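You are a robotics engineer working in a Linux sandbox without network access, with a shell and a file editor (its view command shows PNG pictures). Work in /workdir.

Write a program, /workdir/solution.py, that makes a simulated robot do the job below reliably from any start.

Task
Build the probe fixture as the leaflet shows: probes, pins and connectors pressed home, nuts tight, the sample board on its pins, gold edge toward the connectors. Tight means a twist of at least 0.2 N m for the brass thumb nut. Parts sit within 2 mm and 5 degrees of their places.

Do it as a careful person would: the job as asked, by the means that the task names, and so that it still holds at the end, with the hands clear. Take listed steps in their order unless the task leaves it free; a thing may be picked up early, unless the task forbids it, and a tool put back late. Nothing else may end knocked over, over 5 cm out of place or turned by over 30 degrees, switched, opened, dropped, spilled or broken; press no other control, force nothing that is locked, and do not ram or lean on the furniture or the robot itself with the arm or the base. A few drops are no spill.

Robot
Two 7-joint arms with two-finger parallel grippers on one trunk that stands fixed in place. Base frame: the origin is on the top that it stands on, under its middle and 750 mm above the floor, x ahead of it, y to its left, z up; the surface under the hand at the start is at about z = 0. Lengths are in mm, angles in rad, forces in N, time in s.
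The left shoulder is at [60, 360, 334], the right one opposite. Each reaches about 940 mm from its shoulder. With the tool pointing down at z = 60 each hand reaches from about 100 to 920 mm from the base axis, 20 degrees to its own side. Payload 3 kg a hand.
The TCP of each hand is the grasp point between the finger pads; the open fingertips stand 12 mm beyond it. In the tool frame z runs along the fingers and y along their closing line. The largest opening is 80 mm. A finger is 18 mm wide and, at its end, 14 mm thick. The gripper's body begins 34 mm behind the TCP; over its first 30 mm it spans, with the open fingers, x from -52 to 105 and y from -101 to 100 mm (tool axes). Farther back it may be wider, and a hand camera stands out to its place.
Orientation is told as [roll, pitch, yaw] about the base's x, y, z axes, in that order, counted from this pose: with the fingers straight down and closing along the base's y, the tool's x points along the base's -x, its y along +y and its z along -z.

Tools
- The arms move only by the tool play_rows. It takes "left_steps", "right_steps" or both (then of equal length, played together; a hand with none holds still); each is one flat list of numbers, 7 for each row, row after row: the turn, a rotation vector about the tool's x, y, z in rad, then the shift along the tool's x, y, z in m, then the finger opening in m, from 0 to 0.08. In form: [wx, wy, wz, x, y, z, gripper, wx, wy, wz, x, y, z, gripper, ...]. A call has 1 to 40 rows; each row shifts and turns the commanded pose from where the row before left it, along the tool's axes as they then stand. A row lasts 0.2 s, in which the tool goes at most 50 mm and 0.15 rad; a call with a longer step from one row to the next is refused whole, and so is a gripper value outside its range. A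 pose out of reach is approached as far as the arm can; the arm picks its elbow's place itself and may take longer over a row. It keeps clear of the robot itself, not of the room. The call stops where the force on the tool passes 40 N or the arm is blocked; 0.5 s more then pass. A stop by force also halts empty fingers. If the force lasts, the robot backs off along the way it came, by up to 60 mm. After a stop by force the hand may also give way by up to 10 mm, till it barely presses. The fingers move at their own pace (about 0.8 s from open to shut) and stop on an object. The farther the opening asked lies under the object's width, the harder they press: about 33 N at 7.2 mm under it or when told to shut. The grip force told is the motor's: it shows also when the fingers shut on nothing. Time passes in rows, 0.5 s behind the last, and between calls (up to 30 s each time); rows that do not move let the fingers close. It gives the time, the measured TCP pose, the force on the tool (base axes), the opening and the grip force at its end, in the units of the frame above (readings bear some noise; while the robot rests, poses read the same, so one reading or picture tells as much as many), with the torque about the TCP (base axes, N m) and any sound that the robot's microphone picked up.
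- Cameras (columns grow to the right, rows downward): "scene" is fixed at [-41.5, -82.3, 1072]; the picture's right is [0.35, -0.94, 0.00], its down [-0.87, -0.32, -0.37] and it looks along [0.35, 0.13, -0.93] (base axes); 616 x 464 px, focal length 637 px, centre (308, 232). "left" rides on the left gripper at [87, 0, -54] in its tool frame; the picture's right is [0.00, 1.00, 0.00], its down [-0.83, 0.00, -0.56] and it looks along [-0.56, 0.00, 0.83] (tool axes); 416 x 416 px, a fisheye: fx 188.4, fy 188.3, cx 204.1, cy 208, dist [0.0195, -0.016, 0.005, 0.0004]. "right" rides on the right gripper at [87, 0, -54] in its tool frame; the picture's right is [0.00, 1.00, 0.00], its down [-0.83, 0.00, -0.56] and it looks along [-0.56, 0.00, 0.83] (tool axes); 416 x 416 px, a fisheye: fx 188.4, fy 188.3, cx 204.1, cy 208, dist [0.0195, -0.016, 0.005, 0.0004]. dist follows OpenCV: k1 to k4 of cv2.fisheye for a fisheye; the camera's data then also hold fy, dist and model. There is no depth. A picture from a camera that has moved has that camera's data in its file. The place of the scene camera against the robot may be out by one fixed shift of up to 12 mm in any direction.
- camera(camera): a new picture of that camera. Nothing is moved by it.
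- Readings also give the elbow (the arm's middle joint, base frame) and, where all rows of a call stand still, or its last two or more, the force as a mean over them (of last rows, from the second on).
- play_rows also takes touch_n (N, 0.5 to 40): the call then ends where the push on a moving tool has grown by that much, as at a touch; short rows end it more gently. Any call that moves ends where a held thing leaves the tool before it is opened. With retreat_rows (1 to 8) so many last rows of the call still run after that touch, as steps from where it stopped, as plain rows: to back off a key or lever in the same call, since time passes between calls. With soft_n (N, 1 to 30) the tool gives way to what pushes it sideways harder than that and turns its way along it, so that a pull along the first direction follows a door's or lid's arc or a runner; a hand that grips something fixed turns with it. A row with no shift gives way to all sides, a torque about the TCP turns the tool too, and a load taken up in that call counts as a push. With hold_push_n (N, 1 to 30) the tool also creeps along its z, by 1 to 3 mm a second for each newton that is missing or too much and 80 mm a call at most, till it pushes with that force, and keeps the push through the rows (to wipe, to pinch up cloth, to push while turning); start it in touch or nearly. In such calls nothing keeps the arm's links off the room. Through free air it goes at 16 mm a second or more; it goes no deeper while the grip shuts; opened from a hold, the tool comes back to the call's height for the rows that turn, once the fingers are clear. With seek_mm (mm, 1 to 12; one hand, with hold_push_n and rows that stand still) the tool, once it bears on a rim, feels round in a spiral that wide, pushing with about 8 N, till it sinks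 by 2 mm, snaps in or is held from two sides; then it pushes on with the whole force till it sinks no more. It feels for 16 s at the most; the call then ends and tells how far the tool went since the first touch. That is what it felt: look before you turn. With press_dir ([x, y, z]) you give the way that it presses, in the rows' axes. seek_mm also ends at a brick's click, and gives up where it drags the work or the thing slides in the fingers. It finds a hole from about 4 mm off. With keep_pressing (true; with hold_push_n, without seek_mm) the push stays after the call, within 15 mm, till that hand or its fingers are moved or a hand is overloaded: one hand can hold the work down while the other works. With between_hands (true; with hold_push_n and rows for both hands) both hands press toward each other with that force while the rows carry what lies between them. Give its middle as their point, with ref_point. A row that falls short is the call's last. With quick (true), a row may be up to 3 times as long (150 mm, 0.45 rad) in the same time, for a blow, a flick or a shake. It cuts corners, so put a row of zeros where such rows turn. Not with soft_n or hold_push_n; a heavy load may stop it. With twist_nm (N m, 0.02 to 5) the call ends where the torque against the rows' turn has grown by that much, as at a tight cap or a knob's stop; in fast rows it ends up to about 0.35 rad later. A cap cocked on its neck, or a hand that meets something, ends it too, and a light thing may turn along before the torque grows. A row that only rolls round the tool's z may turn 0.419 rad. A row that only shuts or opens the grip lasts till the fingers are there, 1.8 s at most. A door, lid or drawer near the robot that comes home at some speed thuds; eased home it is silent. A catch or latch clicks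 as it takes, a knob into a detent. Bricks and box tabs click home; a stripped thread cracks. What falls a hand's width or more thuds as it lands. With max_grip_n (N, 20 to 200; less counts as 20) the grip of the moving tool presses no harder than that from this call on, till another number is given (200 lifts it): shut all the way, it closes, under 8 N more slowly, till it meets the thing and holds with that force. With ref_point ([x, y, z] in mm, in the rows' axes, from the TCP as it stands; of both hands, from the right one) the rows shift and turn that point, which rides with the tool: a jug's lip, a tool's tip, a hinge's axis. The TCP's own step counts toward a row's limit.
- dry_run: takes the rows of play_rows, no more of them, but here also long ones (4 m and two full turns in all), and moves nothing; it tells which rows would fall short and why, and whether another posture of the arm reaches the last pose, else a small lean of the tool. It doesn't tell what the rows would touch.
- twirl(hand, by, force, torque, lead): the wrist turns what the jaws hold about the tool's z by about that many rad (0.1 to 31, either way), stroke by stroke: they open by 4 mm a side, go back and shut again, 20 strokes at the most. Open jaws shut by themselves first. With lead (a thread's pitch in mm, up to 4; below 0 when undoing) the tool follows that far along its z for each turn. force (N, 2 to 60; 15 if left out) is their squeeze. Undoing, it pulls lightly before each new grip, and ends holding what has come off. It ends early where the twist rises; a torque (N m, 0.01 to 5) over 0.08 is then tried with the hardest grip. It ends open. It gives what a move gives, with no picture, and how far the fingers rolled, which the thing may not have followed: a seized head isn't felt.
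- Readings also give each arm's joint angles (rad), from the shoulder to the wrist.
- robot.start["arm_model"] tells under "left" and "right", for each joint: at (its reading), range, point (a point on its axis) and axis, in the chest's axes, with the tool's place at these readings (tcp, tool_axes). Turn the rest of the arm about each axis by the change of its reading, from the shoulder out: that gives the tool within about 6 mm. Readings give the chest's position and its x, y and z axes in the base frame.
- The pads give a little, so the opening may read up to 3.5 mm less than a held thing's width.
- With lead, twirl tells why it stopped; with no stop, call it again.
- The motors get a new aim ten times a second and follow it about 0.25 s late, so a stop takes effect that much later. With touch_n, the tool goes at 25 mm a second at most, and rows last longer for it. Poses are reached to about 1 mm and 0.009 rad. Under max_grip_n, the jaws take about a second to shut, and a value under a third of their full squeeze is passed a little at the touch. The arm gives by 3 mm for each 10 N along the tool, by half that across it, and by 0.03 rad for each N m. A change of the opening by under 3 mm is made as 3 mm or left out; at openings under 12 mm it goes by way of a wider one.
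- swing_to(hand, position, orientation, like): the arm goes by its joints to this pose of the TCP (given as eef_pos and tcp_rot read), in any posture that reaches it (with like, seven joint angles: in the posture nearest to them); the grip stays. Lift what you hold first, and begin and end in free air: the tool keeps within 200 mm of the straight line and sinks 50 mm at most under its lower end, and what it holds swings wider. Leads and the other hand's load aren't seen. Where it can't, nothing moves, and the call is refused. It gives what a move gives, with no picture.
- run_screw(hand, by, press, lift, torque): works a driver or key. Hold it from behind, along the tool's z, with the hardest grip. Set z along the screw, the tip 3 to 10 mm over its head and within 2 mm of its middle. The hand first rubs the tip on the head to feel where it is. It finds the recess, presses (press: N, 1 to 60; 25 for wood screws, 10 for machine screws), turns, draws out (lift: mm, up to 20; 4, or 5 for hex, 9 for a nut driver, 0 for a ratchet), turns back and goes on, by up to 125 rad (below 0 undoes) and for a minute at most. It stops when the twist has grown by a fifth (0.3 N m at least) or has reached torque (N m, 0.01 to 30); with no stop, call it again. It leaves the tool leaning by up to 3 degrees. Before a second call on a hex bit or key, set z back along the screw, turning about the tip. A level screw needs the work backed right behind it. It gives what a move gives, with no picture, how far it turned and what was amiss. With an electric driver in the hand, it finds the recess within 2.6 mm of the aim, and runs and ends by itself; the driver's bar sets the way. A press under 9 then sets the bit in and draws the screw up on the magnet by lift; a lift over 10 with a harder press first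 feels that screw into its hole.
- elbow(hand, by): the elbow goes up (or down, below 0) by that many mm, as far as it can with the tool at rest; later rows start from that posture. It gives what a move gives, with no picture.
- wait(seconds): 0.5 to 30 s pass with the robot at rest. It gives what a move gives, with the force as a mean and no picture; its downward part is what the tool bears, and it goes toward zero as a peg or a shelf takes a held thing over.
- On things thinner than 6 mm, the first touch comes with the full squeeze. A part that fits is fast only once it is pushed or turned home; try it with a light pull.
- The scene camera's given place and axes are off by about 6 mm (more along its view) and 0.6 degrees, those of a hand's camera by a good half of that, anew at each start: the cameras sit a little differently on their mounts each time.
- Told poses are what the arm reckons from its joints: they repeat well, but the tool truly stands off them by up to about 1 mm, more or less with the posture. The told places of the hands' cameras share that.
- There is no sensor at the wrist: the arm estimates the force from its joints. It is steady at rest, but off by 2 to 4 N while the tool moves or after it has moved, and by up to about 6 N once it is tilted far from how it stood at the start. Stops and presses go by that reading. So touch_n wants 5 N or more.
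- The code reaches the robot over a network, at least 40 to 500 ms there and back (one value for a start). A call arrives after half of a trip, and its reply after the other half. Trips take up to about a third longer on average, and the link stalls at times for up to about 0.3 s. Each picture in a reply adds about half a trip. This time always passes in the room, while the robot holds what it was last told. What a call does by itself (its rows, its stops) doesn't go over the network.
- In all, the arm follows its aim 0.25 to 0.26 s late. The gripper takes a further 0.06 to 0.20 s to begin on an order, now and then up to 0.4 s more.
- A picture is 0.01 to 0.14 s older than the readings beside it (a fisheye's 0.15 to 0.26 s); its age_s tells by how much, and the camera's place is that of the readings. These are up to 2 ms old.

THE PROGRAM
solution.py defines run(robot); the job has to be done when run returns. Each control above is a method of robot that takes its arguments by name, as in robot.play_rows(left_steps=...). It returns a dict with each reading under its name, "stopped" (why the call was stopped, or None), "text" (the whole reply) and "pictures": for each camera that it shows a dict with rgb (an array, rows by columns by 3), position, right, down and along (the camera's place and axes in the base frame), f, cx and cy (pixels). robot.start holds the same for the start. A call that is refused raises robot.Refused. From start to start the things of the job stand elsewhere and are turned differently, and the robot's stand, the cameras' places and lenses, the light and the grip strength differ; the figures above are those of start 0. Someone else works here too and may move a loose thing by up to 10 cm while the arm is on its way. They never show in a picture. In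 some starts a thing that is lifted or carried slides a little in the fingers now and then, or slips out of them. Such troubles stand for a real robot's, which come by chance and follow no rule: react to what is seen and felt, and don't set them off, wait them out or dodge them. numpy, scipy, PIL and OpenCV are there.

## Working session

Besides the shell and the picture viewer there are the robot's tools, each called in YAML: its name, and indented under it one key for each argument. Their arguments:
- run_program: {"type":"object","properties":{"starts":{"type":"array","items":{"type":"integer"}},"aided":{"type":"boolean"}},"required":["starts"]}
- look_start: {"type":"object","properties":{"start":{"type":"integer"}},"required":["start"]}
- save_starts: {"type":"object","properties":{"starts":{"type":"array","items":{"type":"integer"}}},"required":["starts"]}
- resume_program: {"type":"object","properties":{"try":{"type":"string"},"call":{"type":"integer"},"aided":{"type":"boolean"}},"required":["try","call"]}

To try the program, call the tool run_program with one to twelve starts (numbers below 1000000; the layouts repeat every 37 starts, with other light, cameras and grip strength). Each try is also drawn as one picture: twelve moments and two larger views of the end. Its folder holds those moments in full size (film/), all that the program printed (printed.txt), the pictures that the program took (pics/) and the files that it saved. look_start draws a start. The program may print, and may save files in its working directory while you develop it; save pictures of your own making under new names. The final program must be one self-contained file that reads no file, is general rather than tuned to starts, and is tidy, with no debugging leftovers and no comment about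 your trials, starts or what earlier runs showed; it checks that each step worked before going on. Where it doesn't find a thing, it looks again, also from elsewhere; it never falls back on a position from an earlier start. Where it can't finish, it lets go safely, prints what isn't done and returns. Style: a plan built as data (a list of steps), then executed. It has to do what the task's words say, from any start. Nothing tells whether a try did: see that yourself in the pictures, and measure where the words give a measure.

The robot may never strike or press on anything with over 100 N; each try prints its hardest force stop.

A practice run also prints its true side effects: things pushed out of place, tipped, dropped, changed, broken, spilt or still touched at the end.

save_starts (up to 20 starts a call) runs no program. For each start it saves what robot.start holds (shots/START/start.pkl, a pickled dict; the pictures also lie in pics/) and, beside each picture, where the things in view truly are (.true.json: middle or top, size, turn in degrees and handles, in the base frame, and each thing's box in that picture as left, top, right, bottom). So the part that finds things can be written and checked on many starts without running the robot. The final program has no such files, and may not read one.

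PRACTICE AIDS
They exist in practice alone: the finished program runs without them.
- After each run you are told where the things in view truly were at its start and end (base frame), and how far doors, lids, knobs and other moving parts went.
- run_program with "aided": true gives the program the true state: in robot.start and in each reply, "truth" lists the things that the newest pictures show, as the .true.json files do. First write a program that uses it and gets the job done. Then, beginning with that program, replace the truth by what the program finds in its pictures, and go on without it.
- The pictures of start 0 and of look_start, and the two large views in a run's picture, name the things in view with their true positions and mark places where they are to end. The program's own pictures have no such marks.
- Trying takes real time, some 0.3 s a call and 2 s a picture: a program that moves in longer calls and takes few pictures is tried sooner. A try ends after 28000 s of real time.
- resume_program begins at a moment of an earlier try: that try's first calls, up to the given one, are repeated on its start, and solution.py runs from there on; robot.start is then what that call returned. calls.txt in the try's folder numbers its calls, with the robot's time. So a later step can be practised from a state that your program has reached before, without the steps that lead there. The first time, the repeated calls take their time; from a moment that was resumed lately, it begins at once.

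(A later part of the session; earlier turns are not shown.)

run_program:
  starts: [39,42,45,46,47,52,60,63]
  aided: true

```text
start 39: the program crashed; ended at 2510 s after 1231 calls; force stops 1, the hardest at 40 N; side effects: none; picture: runs/037_start39/film.png
truly, at the start (base frame, mm): fixture base middle [315.0, 165.0, 40.0], turned -90.0 degrees; white spacer middle [372.0, -26.0, 22.0], turned -5.0 degrees; white spacer middle [378.0, -95.0, 22.0], turned -71.0 degrees; white spacer middle [381.0, 7.0, 22.0], turned 108.0 degrees; white spacer middle [405.0, -174.0, 22.0], turned 26.0 degrees; guide plate middle [252.0, 497.0, 27.0], turned 171.0 degrees; green sample board middle [298.0, 360.0, 28.0], turned 3.0 degrees; red probe middle [243.0, -110.0, 32.0], turned -90.0 degrees; blue probe middle [243.0, -10.0, 32.0], turned -90.0 degrees; red probe middle [289.0, -110.0, 32.0], turned -90.0 degrees; blue probe middle [243.0, -60.0, 32.0], turned -90.0 degrees; blue probe middle [289.0, -60.0, 32.0], turned -90.0 degrees; red probe middle [289.0, -10.0, 32.0], turned -90.0 degrees; locating pin middle [243.0, -160.0, 38.0], turned -90.0 degrees; locating pin middle [289.0, -160.0, 38.0], turned -90.0 degrees; grey connector middle [405.0, 5.0, 14.0], turned -109.0 degrees
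truly, at the end (base frame, mm): fixture base middle [315.0, 165.0, 40.0], turned -90.0 degrees; white spacer middle [372.0, 251.0, 49.0], turned 30.0 degrees; white spacer middle [373.0, 78.0, 49.0], turned 161.0 degrees; white spacer middle [297.0, 250.0, 49.0], turned 93.0 degrees; guide plate middle [335.0, 165.0, 73.0], turned 90.0 degrees; green sample board middle [480.0, 264.0, 20.0], turned -131.0 degrees; locating pin middle [335.0, 221.0, 65.0], turned -60.0 degrees; grey connector middle [249.0, 209.0, 51.0], turned -90.0 degrees; green connector middle [249.0, 120.0, 51.0], turned -90.0 degrees; brass thumb nut middle [373.0, 79.0, 83.0], turned 156.0 degrees; brass thumb nut middle [297.0, 251.0, 84.0], turned 172.0 degrees; brass thumb nut middle [297.0, 79.0, 83.0], turned 160.0 degrees; brass thumb nut middle [373.0, 251.0, 83.0], turned 57.0 degrees; yellow t-shirt middle [412.0, 730.0, 43.0], its own corners (two of the hem, then the upper outer ends) [[290.0, 741.0, 6.0], [428.0, 747.0, 5.0], [303.0, 631.0, 9.0], [333.0, 797.0, 5.0]], the middle of its top edge [545.0, 706.0, 13.0], 13% lying open; laundry tote middle [415.0, 725.0, 38.0], turned -90.0 degrees
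the blue probe at (0, 3): the blue probe slipped out of the fingers.
the blue probe at (0, 3): the blue probe slipped out of the fingers.
the blue probe at (0, 3): the blue probe was laid where it can be gripped better.
the pin at (56, 20): the pin slipped out of the fingers.
the pin at (56, 20): the pin was laid where it can be gripped better.
the grey connector at (-45, -66): the grey connector slipped out of the fingers.
the grey connector at (-45, -66): the grey connector was laid where it can be gripped better.
the spacer at (-86, -18): the spacer slipped out of the fingers.
the spacer at (-86, -18): the spacer was laid where it can be gripped better.
the nut at (-86, 58): the nut doesn't seem to be where it was.
the board at (0, 20): the fingers find no room around the board.
the board at (0, 20): the board slipped out of the fingers.
Stopped, because the board wasn't found. Not done: the board at (0, 20).
Traceback (most recent call last):
  File "solution.py", line 1963, in run
    _run2(robot); raise RuntimeError('end of a practice build that drops parts on purpose')
                  ^^^^^^^^^^^^^^^^^^^^^^^^^^^^^^^^^^^^^^^^^^^^^^^^^^^^^^^^^^^^^^^^^^^^^^^^^
RuntimeError: end of a practice build that drops parts on purpose

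start 42: the program crashed; ended at 2363 s after 1051 calls; force stops 0; side effects: none; picture: runs/037_start42/film.png
truly, at the start (base frame, mm): fixture base middle [250.0, 174.0, 40.0], turned 162.0 degrees; white spacer middle [399.0, 2.0, 22.0], turned 130.0 degrees; white spacer middle [380.0, -62.0, 22.0], turned -95.0 degrees; white spacer middle [375.0, -112.0, 22.0], turned -95.0 degrees; white spacer middle [424.0, -179.0, 22.0], turned 7.0 degrees; guide plate middle [272.0, 487.0, 27.0], turned 7.0 degrees; green sample board middle [287.0, 377.0, 28.0], turned 7.0 degrees; red probe middle [238.0, -100.0, 32.0], turned -95.0 degrees; blue probe middle [246.0, -1.0, 32.0], turned -95.0 degrees; red probe middle [284.0, -104.0, 32.0], turned -95.0 degrees; blue probe middle [242.0, -50.0, 32.0], turned -95.0 degrees; blue probe middle [288.0, -54.0, 32.0], turned -95.0 degrees; red probe middle [292.0, -5.0, 32.0], turned -95.0 degrees; locating pin middle [234.0, -150.0, 38.0], turned -95.0 degrees; locating pin middle [279.0, -154.0, 38.0], turned -95.0 degrees; grey connector middle [427.0, -46.0, 25.0], turned -95.0 degrees
truly, at the end (base frame, mm): fixture base middle [250.0, 174.0, 40.0], turned 162.0 degrees; white spacer middle [337.0, 165.0, 49.0], turned -153.0 degrees; white spacer middle [315.0, 92.0, 49.0], turned 108.0 degrees; guide plate middle [245.0, 155.0, 73.0], turned -17.0 degrees; green sample board middle [287.0, 377.0, 28.0], turned 7.0 degrees; locating pin middle [191.0, 171.0, 65.0], turned -96.0 degrees; locating pin middle [298.0, 138.0, 65.0], turned -124.0 degrees; grey connector middle [313.0, 223.0, 51.0], turned 163.0 degrees; brass thumb nut middle [236.0, 176.0, 82.0], turned -112.0 degrees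; brass thumb nut middle [338.0, 165.0, 83.0], turned -154.0 degrees; brass thumb nut middle [151.0, 144.0, 83.0], turned -79.0 degrees; brass thumb nut middle [315.0, 92.0, 83.0], turned 141.0 degrees; probe holder middle [331.0, -83.0, 10.0], turned -95.0 degrees; probe fixture leaflet middle [591.0, 302.0, 133.0], turned -80.0 degrees; plate holder middle [278.0, 442.0, 10.0], turned -83.0 degrees
the pin at (-56, 20): the pin slipped out of the fingers.
the pin at (56, 20): the pin slipped out of the fingers.
the pin at (56, 20): the right arm doesn't reach the place in that posture.
the pin at (56, 20): the pin was laid where it can be gripped better.
the grey connector at (-45, -66): the grey connector slipped out of the fingers.
the green connector at (45, -66): the green connector slipped out of the fingers.
the green connector at (45, -66): the green connector was laid where it can be gripped better.
the spacer at (86, 58): the spacer slipped out of the fingers.
the spacer at (86, -18): the spacer slipped out of the fingers.
the spacer at (-86, 58): the spacer slipped out of the fingers.
the nut at (86, -18): the nut slipped out of the fingers.
capped

start 45: the program crashed; ended at 2029 s after 1032 calls; force stops 4, the hardest at 46 N; side effects: none; picture: runs/037_start45/film.png
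truly, at the start (base frame, mm): fixture base middle [315.0, 215.0, 40.0], turned -90.0 degrees; white spacer middle [381.0, 40.0, 22.0], turned -90.0 degrees; white spacer middle [422.0, -133.0, 22.0], turned 40.0 degrees; white spacer middle [381.0, -60.0, 22.0], turned -90.0 degrees; white spacer middle [381.0, -110.0, 22.0], turned -90.0 degrees; guide plate middle [409.0, 570.0, 25.0], turned -3.0 degrees; green sample board middle [332.0, 408.0, 28.0], turned -2.0 degrees; red probe middle [243.0, -60.0, 32.0], turned -90.0 degrees; blue probe middle [243.0, 40.0, 32.0], turned -90.0 degrees; red probe middle [289.0, -60.0, 32.0], turned -90.0 degrees; blue probe middle [243.0, -10.0, 32.0], turned -90.0 degrees; blue probe middle [289.0, -10.0, 32.0], turned -90.0 degrees; red probe middle [289.0, 40.0, 32.0], turned -90.0 degrees; locating pin middle [243.0, -110.0, 38.0], turned -90.0 degrees; locating pin middle [289.0, -110.0, 38.0], turned -90.0 degrees; grey connector middle [427.0, 10.0, 25.0], turned -90.0 degrees
truly, at the end (base frame, mm): fixture base middle [315.0, 214.0, 40.0], turned -90.0 degrees; white spacer middle [297.0, 300.0, 49.0], turned -105.0 degrees; white spacer middle [298.0, 128.0, 49.0], turned -60.0 degrees; white spacer middle [373.0, 300.0, 49.0], turned -67.0 degrees; guide plate middle [335.0, 214.0, 73.0], turned 90.0 degrees; green sample board middle [387.0, 457.0, 16.0], turned 68.0 degrees; red probe middle [318.0, 242.0, 59.0], turned -109.0 degrees; blue probe middle [318.0, 214.0, 59.0], turned -145.0 degrees; red probe middle [352.0, 187.0, 59.0], turned 15.0 degrees; blue probe middle [352.0, 215.0, 59.0], turned -68.0 degrees; locating pin middle [335.0, 270.0, 65.0], turned -43.0 degrees; locating pin middle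 [335.0, 159.0, 65.0], turned 105.0 degrees; grey connector middle [249.0, 259.0, 51.0], turned -90.0 degrees; green connector middle [249.0, 169.0, 51.0], turned 90.0 degrees; brass thumb nut middle [373.0, 129.0, 84.0], turned 143.0 degrees; brass thumb nut middle [296.0, 300.0, 83.0], turned 159.0 degrees
the blue probe at (0, 3): the blue probe slipped out of the fingers.
the pin at (-56, 20): the pin slipped out of the fingers.
the pin at (-56, 20): the pin was laid where it can be gripped better.
the pin at (56, 20): the pin didn't go home.
the spacer at (86, 58): the spacer slipped out of the fingers.
the spacer at (-86, 58): the spacer slipped out of the fingers.
the nut at (86, -18): the nut slipped out of the fingers.
the nut at (-86, 58): the nut slipped out of the fingers.
the board at (0, 20): the board slipped out of the fingers.
the board at (0, 20): the right arm fell short.
Stopped, because the board wasn't found. Not done: the board at (0, 20).
Traceback (most recent call last):
  File "solution.py", line 1963, in run
    _run2(robot); raise RuntimeError('end of a practice build that drops parts on purpose')
                  ^^^^^^^^^^^^^^^^^^^^^^^^^^^^^^^^^^^^^^^^^^^^^^^^^^^^^^^^^^^^^^^^^^^^^^^^^
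RuntimeError: end of a practice build that drops parts on purpose

start 46: the program crashed; ended at 2293 s after 836 calls; force stops 0; side effects: none; picture: runs/037_start46/film.png
truly, at the start (base frame, mm): fixture base middle [315.0, 115.0, 40.0], turned -90.0 degrees; white spacer middle [416.0, -41.0, 22.0], turned -18.0 degrees; white spacer middle [362.0, -53.0, 22.0], turned 13.0 degrees; white spacer middle [424.0, -138.0, 22.0], turned -60.0 degrees; white spacer middle [387.0, -244.0, 8.0], turned -177.0 degrees; guide plate middle [404.0, 434.0, 26.0], turned 159.0 degrees; green sample board middle [336.0, 301.0, 28.0], turned 2.0 degrees; red probe middle [245.0, -158.0, 32.0], turned -86.0 degrees; blue probe middle [239.0, -58.0, 32.0], turned -86.0 degrees; red probe middle [291.0, -155.0, 32.0], turned -86.0 degrees; blue probe middle [242.0, -108.0, 32.0], turned -86.0 degrees; blue probe middle [288.0, -105.0, 32.0], turned -86.0 degrees; red probe middle [285.0, -55.0, 32.0], turned -86.0 degrees; locating pin middle [248.0, -208.0, 38.0], turned -86.0 degrees; locating pin middle [294.0, -205.0, 38.0], turned -86.0 degrees; grey connector middle [369.0, -174.0, 14.0], turned 102.0 degrees
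truly, at the end (base frame, mm): fixture base middle [315.0, 115.0, 40.0], turned -90.0 degrees; white spacer middle [462.0, -31.0, 8.0], turned 171.0 degrees; white spacer middle [143.0, 37.0, 8.0], turned -81.0 degrees; white spacer middle [382.0, -149.0, 22.0], turned 2.0 degrees; locating pin middle [335.0, 59.0, 65.0], turned -153.0 degrees; grey connector middle [249.0, 160.0, 51.0], turned 90.0 degrees; green connector middle [249.0, 70.0, 51.0], turned 90.0 degrees; brass thumb nut middle [304.0, -71.0, 20.0], turned 176.0 degrees; brass thumb nut middle [334.0, -102.0, 15.0], turned -86.0 degrees; brass thumb nut middle [337.0, -152.0, 15.0], turned -86.0 degrees; brass thumb nut middle [337.0, -205.0, 15.0], turned -86.0 degrees; probe holder middle [335.0, -127.0, 10.0], turned -86.0 degrees; yellow t-shirt middle [412.0, 680.0, 43.0], its own corners (two of the hem, then the upper outer ends) [[290.0, 691.0, 6.0], [428.0, 697.0, 5.0], [303.0, 581.0, 9.0], [333.0, 747.0, 5.0]], the middle of its top edge [545.0, 656.0, 13.0], 13% lying open; laundry tote middle [415.0, 675.0, 38.0], turned -90.0 degrees; plate holder middle [334.0, 367.0, 10.0], turned -88.0 degrees; probe fixture leaflet middle [580.0, 40.0, 133.0], turned -92.0 degrees
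the red probe at (28, 3): the red probe slipped out of the fingers.
the red probe at (28, 3): the red probe was laid where it can be gripped better.
the red probe at (28, 37): the red probe was laid where it can be gripped better.
the blue probe at (0, 3): the blue probe slipped out of the fingers.
the blue probe at (0, 3): the fingers didn't get hold of the blue probe.
the blue probe at (0, 3): the blue probe was laid where it can be gripped better.
the blue probe at (0, 37): the blue probe slipped out of the fingers.
the blue probe at (0, 37): the blue probe was laid where it can be gripped better.
the blue probe at (0, 37): the blue probe doesn't seem to be where it was.
the grey connector at (-45, -66): the fingers didn't get hold of the grey connector.
the grey connector at (-45, -66): the grey connector slipped out of the fingers.
the grey connector at (-45, -66): the grey connector was laid where it can be gripped better.
the green connector at (45, -66): the green connector was laid where it can be gripped better.
the spacer at (-86, -18): the spacer slipped out of the fingers.
the spacer at (86, 58): the spacer doesn't seem to be where it was.
the spacer at (86, 58): the spacer slipped out of the fingers.
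the spacer at (86, 58): the spacer was laid where it can be gripped better.
capped

start 47: the program crashed; ended at 2234 s after 715 calls; force stops 0; side effects: none; picture: runs/037_start47/film.png
truly, at the start (base frame, mm): fixture base middle [282.0, 215.0, 40.0], turned 19.0 degrees; white spacer middle [393.0, 25.0, 22.0], turned 43.0 degrees; white spacer middle [414.0, -131.0, 22.0], turned -90.0 degrees; white spacer middle [394.0, -14.0, 22.0], turned -99.0 degrees; white spacer middle [381.0, -110.0, 22.0], turned -90.0 degrees; guide plate middle [271.0, 544.0, 27.0], turned 5.0 degrees; green sample board middle [280.0, 433.0, 28.0], turned 5.0 degrees; red probe middle [243.0, -60.0, 32.0], turned -90.0 degrees; blue probe middle [243.0, 40.0, 32.0], turned -90.0 degrees; red probe middle [289.0, -60.0, 32.0], turned -90.0 degrees; blue probe middle [243.0, -10.0, 32.0], turned -90.0 degrees; blue probe middle [289.0, -10.0, 32.0], turned -90.0 degrees; red probe middle [289.0, 40.0, 32.0], turned -90.0 degrees; locating pin middle [243.0, -110.0, 38.0], turned -90.0 degrees; locating pin middle [289.0, -110.0, 38.0], turned -90.0 degrees; grey connector middle [402.0, -69.0, 14.0], turned 68.0 degrees
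truly, at the end (base frame, mm): fixture base middle [282.0, 215.0, 40.0], turned 19.0 degrees; white spacer middle [393.0, 25.0, 22.0], turned 43.0 degrees; white spacer middle [414.0, -131.0, 22.0], turned -90.0 degrees; white spacer middle [394.0, -14.0, 22.0], turned -99.0 degrees; white spacer middle [381.0, -110.0, 22.0], turned -90.0 degrees; guide plate middle [271.0, 544.0, 27.0], turned 5.0 degrees; green sample board middle [280.0, 433.0, 28.0], turned 3.0 degrees; red probe middle [308.0, 227.0, 59.0], turned -102.0 degrees; blue probe middle [281.0, 218.0, 59.0], turned -60.0 degrees; red probe middle [297.0, 259.0, 59.0], turned -28.0 degrees; blue probe middle [244.0, 241.0, 59.0], turned -101.0 degrees; blue probe middle [270.0, 250.0, 59.0], turned 44.0 degrees; red probe middle [254.0, 209.0, 59.0], turned -117.0 degrees; locating pin middle [223.0, 216.0, 65.0], turned -165.0 degrees; grey connector middle [402.0, -69.0, 14.0], turned 68.0 degrees; green connector middle [427.0, -80.0, 25.0], turned -90.0 degrees
the blue probe at (0, 3): the blue probe slipped out of the fingers.
the pin at (-56, 20): the pin slipped out of the fingers.
the pin at (56, 20): the fingers didn't get hold of the pin.
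capped

start 52: the program crashed; ended at 679 s after 348 calls; force stops 0; side effects: none; picture: runs/037_start52/film.png
truly, at the start (base frame, mm): fixture base middle [315.0, 115.0, 40.0], turned -90.0 degrees; white spacer middle [381.0, -60.0, 22.0], turned -90.0 degrees; white spacer middle [381.0, -110.0, 22.0], turned -90.0 degrees; white spacer middle [381.0, -160.0, 22.0], turned -90.0 degrees; white spacer middle [381.0, -210.0, 22.0], turned -90.0 degrees; guide plate middle [235.0, 476.0, 24.0], turned -178.0 degrees; green sample board middle [322.0, 318.0, 28.0], turned 7.0 degrees; red probe middle [243.0, -160.0, 32.0], turned -90.0 degrees; blue probe middle [243.0, -60.0, 32.0], turned -90.0 degrees; red probe middle [289.0, -160.0, 32.0], turned -90.0 degrees; blue probe middle [243.0, -110.0, 32.0], turned -90.0 degrees; blue probe middle [289.0, -110.0, 32.0], turned -90.0 degrees; red probe middle [289.0, -60.0, 32.0], turned -90.0 degrees; locating pin middle [243.0, -210.0, 38.0], turned -90.0 degrees; locating pin middle [289.0, -210.0, 38.0], turned -90.0 degrees; grey connector middle [427.0, -90.0, 25.0], turned -90.0 degrees
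truly, at the end (base frame, mm): fixture base middle [315.0, 115.0, 40.0], turned -90.0 degrees; white spacer middle [381.0, -60.0, 22.0], turned -90.0 degrees; white spacer middle [381.0, -110.0, 22.0], turned -90.0 degrees; white spacer middle [381.0, -160.0, 22.0], turned -90.0 degrees; white spacer middle [381.0, -210.0, 22.0], turned -90.0 degrees; guide plate middle [235.0, 476.0, 24.0], turned -178.0 degrees; green sample board middle [322.0, 318.0, 28.0], turned 7.0 degrees; red probe middle [243.0, -160.0, 32.0], turned -90.0 degrees; blue probe middle [243.0, -60.0, 32.0], turned -90.0 degrees; red probe middle [289.0, -160.0, 32.0], turned -90.0 degrees; blue probe middle [243.0, -110.0, 32.0], turned -90.0 degrees; blue probe middle [289.0, -110.0, 32.0], turned -90.0 degrees; red probe middle [289.0, -60.0, 32.0], turned -90.0 degrees; locating pin middle [243.0, -210.0, 38.0], turned -90.0 degrees; locating pin middle [289.0, -210.0, 38.0], turned -90.0 degrees; grey connector middle [427.0, -90.0, 25.0], turned -90.0 degrees
Stopped, because the plate wasn't found. Not done: finding the parts; the red probe at (-28, 3); the red probe at (28, 3); the red probe at (28, 37); the blue probe at (0, 3); the blue probe at (-28, 37); the blue probe at (0, 37); the pin at (-56, 20); the pin at (56, 20); the grey connector at (-45, -66); the green connector at (45, -66); the spacer at (-86, -18); the spacer at (86, 58); the spacer at (86, -18); the spacer at (-86, 58); the plate at (0, 20); the nut at (-86, -18); the nut at (86, 58); the nut at (86, -18); the nut at (-86, 58); the board at (0, 20).
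Traceback (most recent call last):
  File "solution.py", line 1963, in run
    _run2(robot); raise RuntimeError('end of a practice build that drops parts on purpose')
                  ^^^^^^^^^^^^^^^^^^^^^^^^^^^^^^^^^^^^^^^^^^^^^^^^^^^^^^^^^^^^^^^^^^^^^^^^^
RuntimeError: end of a practice build that drops parts on purpose

start 60: the program crashed; ended at 2064 s after 1012 calls; force stops 1, the hardest at 40 N; side effects: none; picture: runs/037_start60/film.png
truly, at the start (base frame, mm): fixture base middle [233.0, 69.0, 40.0], turned 157.0 degrees; white spacer middle [381.0, -110.0, 22.0], turned -90.0 degrees; white spacer middle [192.0, -277.0, 8.0], turned 93.0 degrees; white spacer middle [401.0, -187.0, 22.0], turned 128.0 degrees; white spacer middle [381.0, -260.0, 22.0], turned -90.0 degrees; guide plate middle [391.0, 397.0, 27.0], turned 0.0 degrees; green sample board middle [331.0, 269.0, 28.0], turned 1.0 degrees; red probe middle [243.0, -210.0, 32.0], turned -90.0 degrees; blue probe middle [243.0, -110.0, 32.0], turned -90.0 degrees; red probe middle [289.0, -210.0, 32.0], turned -90.0 degrees; blue probe middle [243.0, -160.0, 32.0], turned -90.0 degrees; blue probe middle [289.0, -160.0, 32.0], turned -90.0 degrees; red probe middle [289.0, -110.0, 32.0], turned -90.0 degrees; locating pin middle [243.0, -260.0, 38.0], turned -90.0 degrees; locating pin middle [289.0, -260.0, 38.0], turned -90.0 degrees; grey connector middle [427.0, -140.0, 25.0], turned -90.0 degrees
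truly, at the end (base frame, mm): fixture base middle [233.0, 69.0, 40.0], turned 157.0 degrees; white spacer middle [288.0, -19.0, 49.0], turned 142.0 degrees; guide plate middle [225.0, 51.0, 73.0], turned 157.0 degrees; green sample board middle [224.0, 52.0, 92.0], turned 157.0 degrees; blue probe middle [244.0, 24.0, 59.0], turned -70.0 degrees; locating pin middle [276.0, 29.0, 65.0], turned 20.0 degrees; grey connector middle [300.0, 112.0, 51.0], turned -23.0 degrees; green connector middle [218.0, 147.0, 51.0], turned -23.0 degrees; brass thumb nut middle [319.0, 51.0, 84.0], turned 144.0 degrees; brass thumb nut middle [131.0, 50.0, 84.0], turned 131.0 degrees; brass thumb nut middle [161.0, 120.0, 83.0], turned -133.0 degrees; brass thumb nut middle [288.0, -18.0, 83.0], turned 3.0 degrees; yellow t-shirt middle [412.0, 630.0, 43.0], its own corners (two of the hem, then the upper outer ends) [[290.0, 641.0, 6.0], [428.0, 647.0, 5.0], [303.0, 531.0, 9.0], [333.0, 697.0, 5.0]], the middle of its top edge [545.0, 606.0, 13.0], 13% lying open; laundry tote middle [415.0, 625.0, 38.0], turned -90.0 degrees; folded yellow t-shirt middle [377.0, -476.0, 29.0], turned -89.0 degrees; folded yellow t-shirt middle [395.0, -483.0, 9.0], turned -91.0 degrees
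the grey connector at (-45, -66): the grey connector slipped out of the fingers.
the green connector at (45, -66): the green connector slipped out of the fingers.
the green connector at (45, -66): the green connector was laid where it can be gripped better.
the spacer at (86, 58): the spacer slipped out of the fingers.
the spacer at (-86, 58): the spacer slipped out of the fingers.
the spacer at (-86, 58): the spacer doesn't seem to be where it was.
the spacer at (-86, 58): the spacer doesn't seem to be where it was.
the spacer at (-86, 58): the fingers didn't get hold of the spacer.
the spacer at (-86, 58): the spacer doesn't seem to be where it was.
the spacer at (-86, 58): the spacer didn't go home.
the plate at (0, 20): the plate slipped out of the fingers.
the nut at (-86, -18): the nut slipped out of the fingers.
the nut at (-86, 58): the nut slipped out of the fingers.
the nut at (-86, 58): the nut was laid where it can be gripped better.
the nut at (-86, 58): the nut was laid where it can be gripped better.
the nut at (-86, 58): the nut slipped out of the fingers.
the nut at (-86, 58): the nut was laid where it can be gripped better.
the board at (0, 20): the board slipped out of the fingers.
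The fixture is built.
Traceback (most recent call last):
  File "solution.py", line 1963, in run
    _run2(robot); raise RuntimeError('end of a practice build that drops parts on purpose')
                  ^^^^^^^^^^^^^^^^^^^^^^^^^^^^^^^^^^^^^^^^^^^^^^^^^^^^^^^^^^^^^^^^^^^^^^^^^
RuntimeError: end of a practice build that drops parts on purpose

start 63: the program crashed; ended at 2362 s after 1034 calls; force stops 2, the hardest at 40 N; side effects: none; picture: runs/037_start63/film.png
truly, at the start (base frame, mm): fixture base middle [260.0, -151.0, 40.0], turned 16.0 degrees; white spacer middle [381.0, -310.0, 22.0], turned -90.0 degrees; white spacer middle [391.0, -369.0, 22.0], turned -151.0 degrees; white spacer middle [382.0, -440.0, 22.0], turned -100.0 degrees; white spacer middle [432.0, -386.0, 22.0], turned 122.0 degrees; guide plate middle [234.0, 178.0, 26.0], turned -180.0 degrees; green sample board middle [295.0, 63.0, 28.0], turned -6.0 degrees; red probe middle [243.0, -410.0, 32.0], turned -90.0 degrees; blue probe middle [243.0, -310.0, 32.0], turned -90.0 degrees; red probe middle [289.0, -410.0, 32.0], turned -90.0 degrees; blue probe middle [243.0, -360.0, 32.0], turned -90.0 degrees; blue probe middle [289.0, -360.0, 32.0], turned -90.0 degrees; red probe middle [289.0, -310.0, 32.0], turned -90.0 degrees; locating pin middle [243.0, -460.0, 38.0], turned -90.0 degrees; locating pin middle [289.0, -460.0, 38.0], turned -90.0 degrees; grey connector middle [419.0, -290.0, 21.0], turned -96.0 degrees
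truly, at the end (base frame, mm): fixture base middle [260.0, -151.0, 40.0], turned 16.0 degrees; white spacer middle [182.0, -191.0, 49.0], turned -91.0 degrees; white spacer middle [348.0, -144.0, 49.0], turned 152.0 degrees; guide plate middle [253.0, -131.0, 73.0], turned 16.0 degrees; green sample board middle [295.0, 63.0, 28.0], turned -6.0 degrees; red probe middle [276.0, -107.0, 59.0], turned -56.0 degrees; blue probe middle [259.0, -148.0, 59.0], turned -105.0 degrees; red probe middle [286.0, -140.0, 59.0], turned -14.0 degrees; blue probe middle [250.0, -115.0, 59.0], turned -89.0 degrees; blue probe middle [223.0, -123.0, 59.0], turned 16.0 degrees; red probe middle [232.0, -155.0, 59.0], turned -61.0 degrees; locating pin middle [200.0, -147.0, 65.0], turned 18.0 degrees; locating pin middle [308.0, -116.0, 65.0], turned 136.0 degrees; grey connector middle [235.0, -226.0, 51.0], turned -164.0 degrees; green connector middle [321.0, -202.0, 51.0], turned 16.0 degrees; brass thumb nut middle [182.0, -192.0, 84.0], turned -167.0 degrees
the red probe at (28, 37): the red probe slipped out of the fingers.
the red probe at (28, 37): the right arm doesn't reach the place in that posture.
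the pin at (-56, 20): the pin slipped out of the fingers.
the pin at (-56, 20): the fingers didn't get hold of the pin.
the pin at (56, 20): the pin slipped out of the fingers.
the pin at (56, 20): the pin was laid where it can be gripped better.
the pin at (56, 20): the pin didn't go home.
the pin at (56, 20): the pin was laid where it can be gripped better.
the pin at (56, 20): the pin was laid where it can be gripped better.
the grey connector at (-45, -66): the grey connector slipped out of the fingers.
the grey connector at (-45, -66): the left arm doesn't reach the place in that posture.
the grey connector at (-45, -66): the grey connector was laid where it can be gripped better.
the grey connector at (-45, -66): the left arm doesn't reach the place in that posture.
the green connector at (45, -66): the green connector slipped out of the fingers.
the spacer at (-86, -18): the spacer slipped out of the fingers.
the spacer at (86, 58): the spacer slipped out of the fingers.
the nut at (86, -18): the nut slipped out of the fingers.
the nut at (86, -18): the nut doesn't seem to be where it was.
the nut at (86, -18): the fingers didn't get hold of the nut.
the nut at (86, -18): the fingers didn't get hold of the nut.
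the nut at (86, -18): the nut doesn't seem to be where it was.
the nut at (86, -18): the fingers didn't get hold of the nut.
the nut at (86, -18): the nut doesn't seem to be where it was.
capped
```

```bash
cd /workdir/w; cp final_036.py ../solution.py; grep -v '^  #' ../runs/037_start52/log.txt | cut -c1-200 | head -60; cat dv.py
```

```text
== STEP 0 finding the parts after call 0 at 0s
NOTE base 0.47 (315.3,114.6,40.1) t0.0 y-89.9 TRUE (315,115,40) t0 y-90
NOTE board 0.50 (321.9,316.6,29.4) t0.0 y6.8 TRUE (322,318,28) t0 y7
NOTE tray 0.48 (335.3,-134.5,11.2) t0.0 y-89.9
NOTE red probe 0.46 (289.3,-59.0,31.7) t0.0 y-89.8 TRUE (289,-60,32) t0 y-90
NOTE red probe 0.49 (243.4,-159.5,31.6) t0.0 y-91.0 TRUE (243,-160,32) t0 y-90
NOTE red probe 0.47 (289.4,-159.3,31.8) t0.0 y-91.5 TRUE (289,-160,32) t0 y-90
NOTE blue probe 0.35 (243.3,-59.1,31.8) t0.0 y-89.4 TRUE (243,-60,32) t0 y-90
NOTE blue probe 0.45 (243.3,-109.8,32.0) t0.0 y-89.9 TRUE (243,-110,32) t0 y-90
NOTE blue probe 0.45 (289.0,-109.2,31.9) t0.0 y-90.5 TRUE (289,-110,32) t0 y-90
NOTE pin 0.52 (243.5,-209.5,38.1) t0.0 y-89.1 TRUE (243,-210,38) t0 y-90
NOTE pin 0.42 (289.5,-209.3,38.0) t0.0 y-87.9 TRUE (289,-210,38) t0 y-90
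NOTE grey connector 0.41 (426.7,-88.7,25.5) t0.0 y-89.6 TRUE (427,-90,25) t0 y-90
NOTE spacer 0.59 (380.7,-58.5,22.6) t0.0 y-9.4 TRUE (381,-60,22) t0 y-90
NOTE spacer 0.54 (381.2,-209.1,22.6) t0.0 y-18.3 TRUE (381,-210,22) t0 y-90
NOTE green connector 0.60 (411.1,-200.9,21.6) t0.0 y85.4
DO look_closer
NOTE nut 0.61 (334.7,-210.5,15.4) t6.6 y69.6
DO look_closer
NOTE nut 0.57 (334.2,-160.0,15.7) t0.0 y-11.6
DO look_closer
NOTE nut 0.64 (334.4,-59.5,16.3) t0.0 y-94.0
DO look_closer
NOTE nut 0.63 (334.4,-110.4,15.9) t0.0 y123.7
DO look_closer
NOTE spacer 0.60 (380.9,-158.9,22.1) t0.0 y-9.6 TRUE (381,-160,22) t0 y-90
DO look_closer
NOTE spacer 0.70 (380.0,-109.4,21.7) t0.0 y-23.6 TRUE (381,-110,22) t0 y-90
DO hunt
FAILED finding the parts the plate wasn't found
END at 679s, 348 calls, 87 shots, cpu 198 mem 493
import sys,glob,pickle; sys.path.insert(0,'/workdir/w')
from sol import *
import sol
def shots(run): return pickle.load(open(glob.glob(f'/workdir/runs/{run}')[0]+'/shots.pkl','rb'))
def toolpose(read,h):
    r=read[h+'_tcp_rot']; return Pose(tool_axes(r[2],r[1],r[0]),read[h+'_eef_pos'])
RUNS=[f'013_start{i}' for i in (1,2,3,6,8,9,12,17,20,24,26,28)]
def overlay(view,items,centre=None,size=60,scale=6,others=(),label=''):
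    """upright crop with the traced edges"""
    if centre is None: c=np.array([208,208.]); size=208
    else: c=np.round(view.project(np.array(centre,float)))
    M=np.array([[-scale,0,(c[0]+size)*scale],[0,-scale,(c[1]+size)*scale]],float)
    im=cv2.warpAffine(np.uint8(view.rgb[:,:,::-1]),M,(int(2*size*scale),int(2*size*scale)),flags=cv2.INTER_CUBIC)
    for k,(sh,po) in enumerate(items):
        _,px,n,_=trace(view,sh,po,others)
        for p,nn in zip(px,n):
            t=np.array([-nn[1],nn[0]])*2.0/scale
            a=M@[*(p-t),1]; b=M@[*(p+t),1]
            cv2.line(im,tuple(int(v*8) for v in a),tuple(int(v*8) for v in b),(255,0,255),1,cv2.LINE_AA,3)
    cv2.putText(im,label,(3,14),0,0.5,(0,255,255),1)
    return im
def montage(ims,cols,out='/workdir/w/m.png'):
    h=max(i.shape[0] for i in ims); w=max(i.shape[1] for i in ims)
    M=np.zeros(((len(ims)+cols-1)//cols*h,cols*w,3),np.uint8)
    for k,i in enumerate(ims):
        r,c=divmod(k,cols); M[r*h:r*h+i.shape[0],c*w:c*w+i.shape[1]]=i
    cv2.imwrite(out,M)

def hand_shape(o):
    f=[block(20,14,-8,12,None,0,s*(o/2+7)) for s in(-1,1)]+[block(20,18,-20,-8,None,0,s*(o/2+14)) for s in(-1,1)]+[block(20,26,-34,-20,None,0,s*(o/2+17)) for s in(-1,1)]
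    return Shape(block(44,204,-110,-34),*f,step=50)
NOM=Pose(Rotation.from_matrix(np.array([[0,1,0],[-.8271,0,-.562],[-.562,0,.8271]]).T).as_matrix(),[86.55,0,-53.35])
def mount(e): return NOM.turned(np.array(e[:3]),NOM.p)+np.array(e[3:6])
def pts_of(view,shape,pose):
    P,D,F=shape.outline(pose.inverse()(view.eye.p)[None]); return pose(P[0]),D[0]@pose.R.T,F[0]
def ba(build,x0,sig,windows=(5,4,3,2,1.5,1,1,1),verbose=False,eps=None):
    """build(x)-> list of (view,shape,pose,others); views' eye set by build (copy)"""
    x=np.array(x0,float); sig=np.array(sig,float)
    for w in windows:
        items=build(x); C=[]
        for v,sh,po,oth in items:
            P,D,F=pts_of(v,sh,po); px=v.project(P); al=v.project(P+D)-px
            k=F&unhidden(v,P,[Thing(sh,po),*oth])&(length(al)>.25*188/length(P-v.eye.p))
            n=unit(al[k])[:,::-1]*[-1,1]
            if k.sum()==0: C.append((k,px[k],n,np.zeros(0),np.zeros(0))); continue
            o,c=edge_offsets(v,px[k],n,w); C.append((k,px[k],n,o,c/(1+(o/(.6*w))**2)/w**2*4))
        J=[]
        for i in range(len(x)):
            d=np.zeros(len(x)); h=min(sig[i]*.3,.2); d[i]=h; col=[]
            if h==0: J.append(np.zeros(sum(len(c[3]) for c in C))); continue
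            for (v,sh,po,_),(k,px,n,o,c) in zip(build(x+d),C):
                P=pts_of(v,sh,po)[0]
                col.append(((v.project(P[k])-px)*n).sum(-1)/h*sig[i] if len(P)==len(k) else np.zeros(k.sum()))
            J.append(np.concatenate(col))
        J=np.array(J).T; o=np.concatenate([c[3] for c in C]); W=np.concatenate([c[4] for c in C])
        H=J.T@(J*W[:,None])+np.eye(len(x))
        x=x+sig*np.linalg.solve(H,J.T@(W*o)-(x-x0)/np.where(sig>0,sig,1))
        if verbose: print(w,len(o),np.sqrt((W*o*o).sum()/W.sum()).round(3),np.round(x,3))
    return x,np.sqrt((W*o*o).sum()/W.sum()),np.sqrt(np.diag(np.linalg.inv(H)))*sig
import copy
def views_of(S,idx,M=NOM):
    out=[]
    for i in idx:
        s=S[i]; T=toolpose(s['read'],s['cam']); v=View(s['pic'],T@M[s['cam']][0],M[s['cam']][1]) if isinstance(M,dict) else View(s['pic'],T@M); v.T=T; v.cam=s['cam']
        v.cover(hand_shape(s['read'][s['cam']+'_opening']),T,grow=1.5 if isinstance(M,dict) else 6); out.append(v)
    return out
def re_eye(v,M,k=1):
    v.lines(0); u=copy.copy(v); u.eye=v.T@M; u.focal=v.focal*np.float32(k); return u
def flat(x,y,z,yaw): return Pose(turn(Z*yaw),[x,y,z])
_cache={}
def calib(run):
    import os
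    f=f'/workdir/w/cal_{run}.pkl'
    if os.path.exists(f): return {h:(Pose(*v[:2]),v[2]) for h,v in pickle.load(open(f,'rb')).items()}
    S=shots(run); M={}
    for h in('left','right'):
        P=[s['pic'] for s in S if s['cam']==h and s['read'][h+'_opening']>79.5][:6]
        if P: M[h]=calibrate(P)
    pickle.dump({h:(m.R,m.p,w) for h,(m,w) in M.items()},open(f,'wb')); return M
def truth(run):
    S=shots(run); T={}
    for s in S:
        for t in s['truth'] or []: T[(t['name'],tuple(t['centre']))]=t
    return list(T.values())

NAMES={'fixture base':'base','white spacer':'spacer','guide plate':'plate','green sample board':'board','locating pin':'pin','brass thumb nut':'nut'}
def descr(sh,po):
    c=po((sh.cloud.min(0)+sh.cloud.max(0))/2)
    return f"({c[0]:.1f},{c[1]:.1f},{c[2]:.1f}) tilt {np.degrees(np.arccos(np.clip(po.R[2,2],-1,1))):.0f} yaw {np.degrees(po.yaw):.0f}"
PIN=KINDS["pin"].shape
def load(run,k,cover=True):
    """a shot of a hooked run: view, state, truth"""
    import types
    s=pickle.load(open(glob.glob(f'/workdir/runs/{run}')[0]+f'/shots/{k}.pkl','rb')); U=lambda p:None if p is None else Pose(*p)
    d=s['state']['arms'][s['side']=='left']; tool=U(s['pose'])
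    v=View(s['pic'],tool@U(d['mount']),d['white'] if d['white'] is not None else (190,)*3); cover and v.cover(hand(s['gap'],s['gap']),tool,grow=0.5); v.T=tool
    things=[Thing(LEAFLET_STAND if n=='leaflet' else KINDS[n].shape,U(p),KINDS[n],st and Stance(*st),sc,U(se)) for n,p,st,sc,se in s['state']['things']]
    return types.SimpleNamespace(view=v,tool=tool,things=things,held=None if d['held'] is None else things[d['held']],grip=d['grip'] and Grip(U(d['grip'][0]),*d['grip'][1:]),truth=s['truth'],gap=s['gap'],n=s['n'],side=s['side'],mount=U(d['mount']),pic=s['pic'])
```

```bash
cd /workdir/w; for s in 39 42 45 46 47 60 63; do echo "#### $s"; grep -E '^(DROP|FAILED|CAPPED|END|MISHAP|NOTE|== STEP|WAY)' ../runs/037_start$s/log.txt | awk '/== STEP 1 /{p=1} p' | cut -c1-150 | awk '/^== STEP/{h=$0; k=0; next} /^DROP|^MISHAP|^CAPPED|^FAILED/{if(!k){print h;k=1}} k' > /tmp/s$s.txt; wc -l /tmp/s$s.txt; done; cat /tmp/s47.txt; tail -40 /tmp/s63.txt; tail -12 /tmp/s42.txt;  tail -22 /tmp/s39.txt; tail -22 /tmp/s45.txt
```

```text
#### 39
47 /tmp/s39.txt
#### 42
49 /tmp/s42.txt
#### 45
44 /tmp/s45.txt
#### 46
64 /tmp/s46.txt
#### 47
13 /tmp/s47.txt
#### 60
72 /tmp/s60.txt
#### 63
81 /tmp/s63.txt
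== STEP 4 the blue probe at (0, 3) after call 139 at 246s
DROP blue probe (279.5,218.3,159.6)
MISHAP the blue probe slipped out of the fingers
NOTE blue probe 0.58 (270.9,171.1,56.2) t0.0 y-2.1 TRUE (271,171,57) t0 y-142
WAY 0.9 blue probe (270.9,171.1,56.2) t0.0 y-2.1 | r c0.0 g0.0 w11 t0 z58 play13 | r c0.8 g0.0 w11 t0 z61 play7 
== STEP 7 the pin at (-56, 20) after call 215 at 368s
DROP pin (239.6,135.8,160.8)
MISHAP the pin slipped out of the fingers
NOTE pin 0.23 (258.6,414.0,12.8) t102.2 y-176.6 TRUE (246,103,27) t29 y-66
WAY 2.4 pin (242.9,-110.6,38.5) t0.0 y-87.2 | r c1.2 g0.0 w12 t0 z46 play13 | r c1.3 g0.0 w12 t0 z72 play7 
== STEP 8 the pin at (56, 20) after call 493 at 1416s
MISHAP the fingers didn't get hold of the pin
CAPPED wall
WAY 18.9 grey connector (429.7,-40.1,21.2) t90.0 y-82.0 | l c3.0 g5.1 w28 t45 z37 play13 | r c2.8 g3.0 w13 t30 z64 play7 HANDOVER
MISHAP the left arm doesn't reach the place in that posture
WAY 18.7 grey connector (429.7,-40.1,21.2) t90.0 y98.0 | r c2.6 g3.8 w13 t45 z36 play13 | l c5.0 g3.0 w13 t30 z64 play7 HANDOVER
== STEP 10 the green connector at (45, -66) after call 655 at 1502s
DROP green connector (385.9,-333.8,159.9)
MISHAP the green connector slipped out of the fingers
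NOTE green connector 0.62 (407.5,-393.7,20.2) t0.0 y-100.4
WAY 7.5 green connector (407.5,-393.7,20.2) t0.0 y-100.4 | r c4.3 g1.9 w34 t0 z35 play13 | r c1.3 g1.9 w34 t0 z65 play7 
== STEP 11 the spacer at (-86, -18) after call 701 at 1590s
DROP spacer (248.8,-231.5,160.5)
MISHAP the spacer slipped out of the fingers
NOTE spacer 0.61 (318.9,-260.8,9.4) t90.0 y-86.5 TRUE (319,-262,8) t90 y-177
WAY 8.8 spacer (381.7,-440.5,21.5) t0.0 y7.5 | r c1.1 g3.1 w17 t30 z40 play13 | r c4.6 g3.1 w17 t30 z68 play7 
== STEP 12 the spacer at (86, 58) after call 757 at 1751s
DROP spacer (431.2,-386.4,159.9)
MISHAP the spacer slipped out of the fingers
NOTE spacer 0.75 (433.2,-387.1,20.6) t0.0 y-4.4 TRUE (433,-386,22) t0 y117
WAY 0.6 spacer (390.6,-369.8,21.3) t0.0 y1.0 | r c0.3 g0.0 w17 t0 z34 play13 | r c0.3 g0.0 w17 t0 z62 play7 
== STEP 18 the nut at (86, -18) after call 913 at 2092s
DROP nut (337.6,-390.4,159.7)
MISHAP the nut slipped out of the fingers
NOTE nut 0.73 (335.3,-410.9,17.7) t0.0 y-79.4
WAY 3.7 nut (335.3,-410.9,17.7) t0.0 y-79.4 | r c0.9 g1.7 w25 t15 z29 play13 | r c1.1 g1.7 w25 t15 z89 play7 
MISHAP the nut doesn't seem to be where it was
NOTE nut 0.49 (332.4,-457.4,28.9) t0.0 y1.5
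WAY 4.6 nut (332.4,-457.4,28.9) t0.0 y1.5 | r c1.9 g1.7 w25 t15 z40 play13 | r c1.1 g1.7 w25 t15 z89 play7 
MISHAP the fingers didn't get hold of the nut
NOTE nut 0.43 (331.6,-459.6,32.0) t0.0 y1.3
WAY 4.0 nut (331.6,-459.6,32.0) t0.0 y1.3 | r c1.3 g1.7 w25 t15 z43 play13 | r c1.1 g1.7 w25 t15 z89 play7 
MISHAP the fingers didn't get hold of the nut
NOTE nut 0.54 (332.4,-461.4,27.8) t0.0 y118.7
WAY 5.9 nut (332.4,-461.4,27.8) t0.0 y118.7 | r c3.2 g1.7 w25 t15 z39 play13 | r c1.1 g1.7 w25 t15 z89 play7 
MISHAP the nut doesn't seem to be where it was
NOTE nut 0.56 (332.2,-460.2,27.4) t0.0 y116.7
WAY 6.2 nut (332.2,-460.2,27.4) t0.0 y116.7 | r c3.4 g1.7 w25 t15 z39 play13 | r c1.1 g1.7 w25 t15 z89 play7 
MISHAP the fingers didn't get hold of the nut
NOTE nut 0.31 (334.5,-460.5,29.6) t180.0 y-2.9
WAY 10.9 nut (334.6,-460.7,14.4) t0.0 y-9.6 | r c8.1 g1.7 w25 t15 z26 play13 | r c1.1 g1.7 w25 t15 z89 play7 
MISHAP the nut doesn't seem to be where it was
CAPPED wall
WAY 6.7 spacer (379.4,-62.5,22.0) t0.0 y2.6 | r c0.7 g0.8 w17 t15 z34 play13 | r c5.1 g0.8 w17 t15 z62 play7 
== STEP 14 the spacer at (-86, 58) after call 601 at 1154s
DROP spacer (377.3,-92.1,160.0)
MISHAP the spacer slipped out of the fingers
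NOTE spacer 0.48 (401.9,-165.5,22.2) t0.0 y15.0 TRUE (403,-165,22) t0 y5
WAY 0.7 spacer (401.9,-165.5,22.2) t0.0 y15.0 | r c0.3 g0.0 w17 t0 z35 play13 | r c0.4 g0.0 w17 t0 z62 play7 
== STEP 18 the nut at (86, -18) after call 717 at 1358s
DROP nut (172.8,215.5,160.2)
MISHAP the nut slipped out of the fingers
FAILED the nut at (86, -18) the nut wasn't found
== STEP 20 the board at (0, 20) after call 1041 at 2363s
CAPPED wall
NOTE grey connector 0.57 (144.5,69.4,8.5) t90.0 y-20.4 TRUE (145,69,7) t90 y-20
WAY 14.0 grey connector (144.5,69.4,8.5) t90.0 y-20.4 | r c0.8 g2.7 w28 t0 z13 play13 | l c2.0 g3.0 w13 t30 z64 play7 HANDOVER
== STEP 11 the spacer at (-86, -18) after call 692 at 1470s
DROP spacer (304.7,216.6,161.2)
MISHAP the spacer slipped out of the fingers
NOTE spacer 0.68 (306.0,125.6,43.5) t90.0 y100.7 TRUE (306,126,42) t90 y-170
WAY 23.3 spacer (306.0,125.6,43.5) t90.0 y100.7 | r c6.3 g0.0SNATCH w32 t9 z51 play4 | RELAY 
MISHAP the spacer was laid where it can be gripped better
NOTE spacer 0.80 (142.1,136.3,9.7) t90.0 y-131.3 TRUE (142,136,8) t90 y-41
WAY 0.7 spacer (403.8,-174.1,22.6) t0.0 y-9.2 | r c0.2 g0.0 w17 t0 z35 play13 | r c0.4 g0.0 w17 t0 z62 play7 
== STEP 19 the nut at (-86, 58) after call 925 at 1918s
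MISHAP the nut doesn't seem to be where it was
NOTE nut 0.59 (362.4,-150.8,15.2) t0.0 y-6.2
WAY 1.4 nut (362.4,-150.8,15.2) t0.0 y-6.2 | r c0.5 g0.0 w25 t0 z23 play13 | r c0.9 g0.0 w25 t0 z85 play7 
== STEP 20 the board at (0, 20) after call 959 at 1976s
MISHAP the fingers find no room around the board
NOTE board 0.62 (298.7,359.1,28.0) t0.0 y3.1 TRUE (298,360,28) t0 y3
WAY 27.3 board (298.7,359.1,28.0) t0.0 y3.1 | l c24.4 g2.3 w28 t15 z40 play13 | l c0.6 g2.3 w28 t15 z105 play7 
DROP board (423.6,215.6,162.2)
MISHAP the board slipped out of the fingers
FAILED the board at (0, 20) the board wasn't found
END at 2510s, 1231 calls, 243 shots, cpu 779 mem 733
WAY 0.5 spacer (421.7,-132.6,22.3) t0.0 y-0.8 | r c0.2 g0.0 w17 t0 z35 play13 | r c0.3 g0.0 w17 t0 z63 play7 
== STEP 14 the spacer at (-86, 58) after call 532 at 984s
DROP spacer (373.5,300.3,160.1)
MISHAP the spacer slipped out of the fingers
NOTE spacer 0.66 (375.0,226.7,49.4) t0.0 y6.4 TRUE (375,226,49) t0 y-60
WAY 1.0 spacer (375.0,226.7,49.4) t0.0 y6.4 | l c0.5 g0.0 w17 t0 z62 play13 | l c0.5 g0.0 w17 t0 z62 play7 
== STEP 18 the nut at (86, -18) after call 645 at 1192s
DROP nut (302.2,102.3,159.8)
MISHAP the nut slipped out of the fingers
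NOTE nut 0.61 (309.4,64.0,15.2) t0.0 y2.2
WAY 1.4 nut (334.9,-109.6,15.3) t0.0 y-0.4 | r c0.5 g0.0 w25 t0 z23 play13 | r c0.8 g0.0 w25 t0 z85 play7 
== STEP 19 the nut at (-86, 58) after call 682 at 1255s
DROP nut (374.7,299.7,159.2)
MISHAP the nut slipped out of the fingers
NOTE nut 0.55 (369.8,283.5,77.1) t0.0 y0.2
WAY 7.7 nut (369.8,283.5,77.1) t0.0 y0.2 | l c1.6 g0.9 w25 t0 z88 play13 | l c5.3 g0.9 w25 t0 z89 play7 
== STEP 20 the board at (0, 20) after call 719 at 1336s
DROP board (351.4,288.7,162.5)
MISHAP the board slipped out of the fingers
MISHAP the right arm fell short
FAILED the board at (0, 20) the board wasn't found
END at 2029s, 1032 calls, 202 shots, cpu 391 mem 666
```

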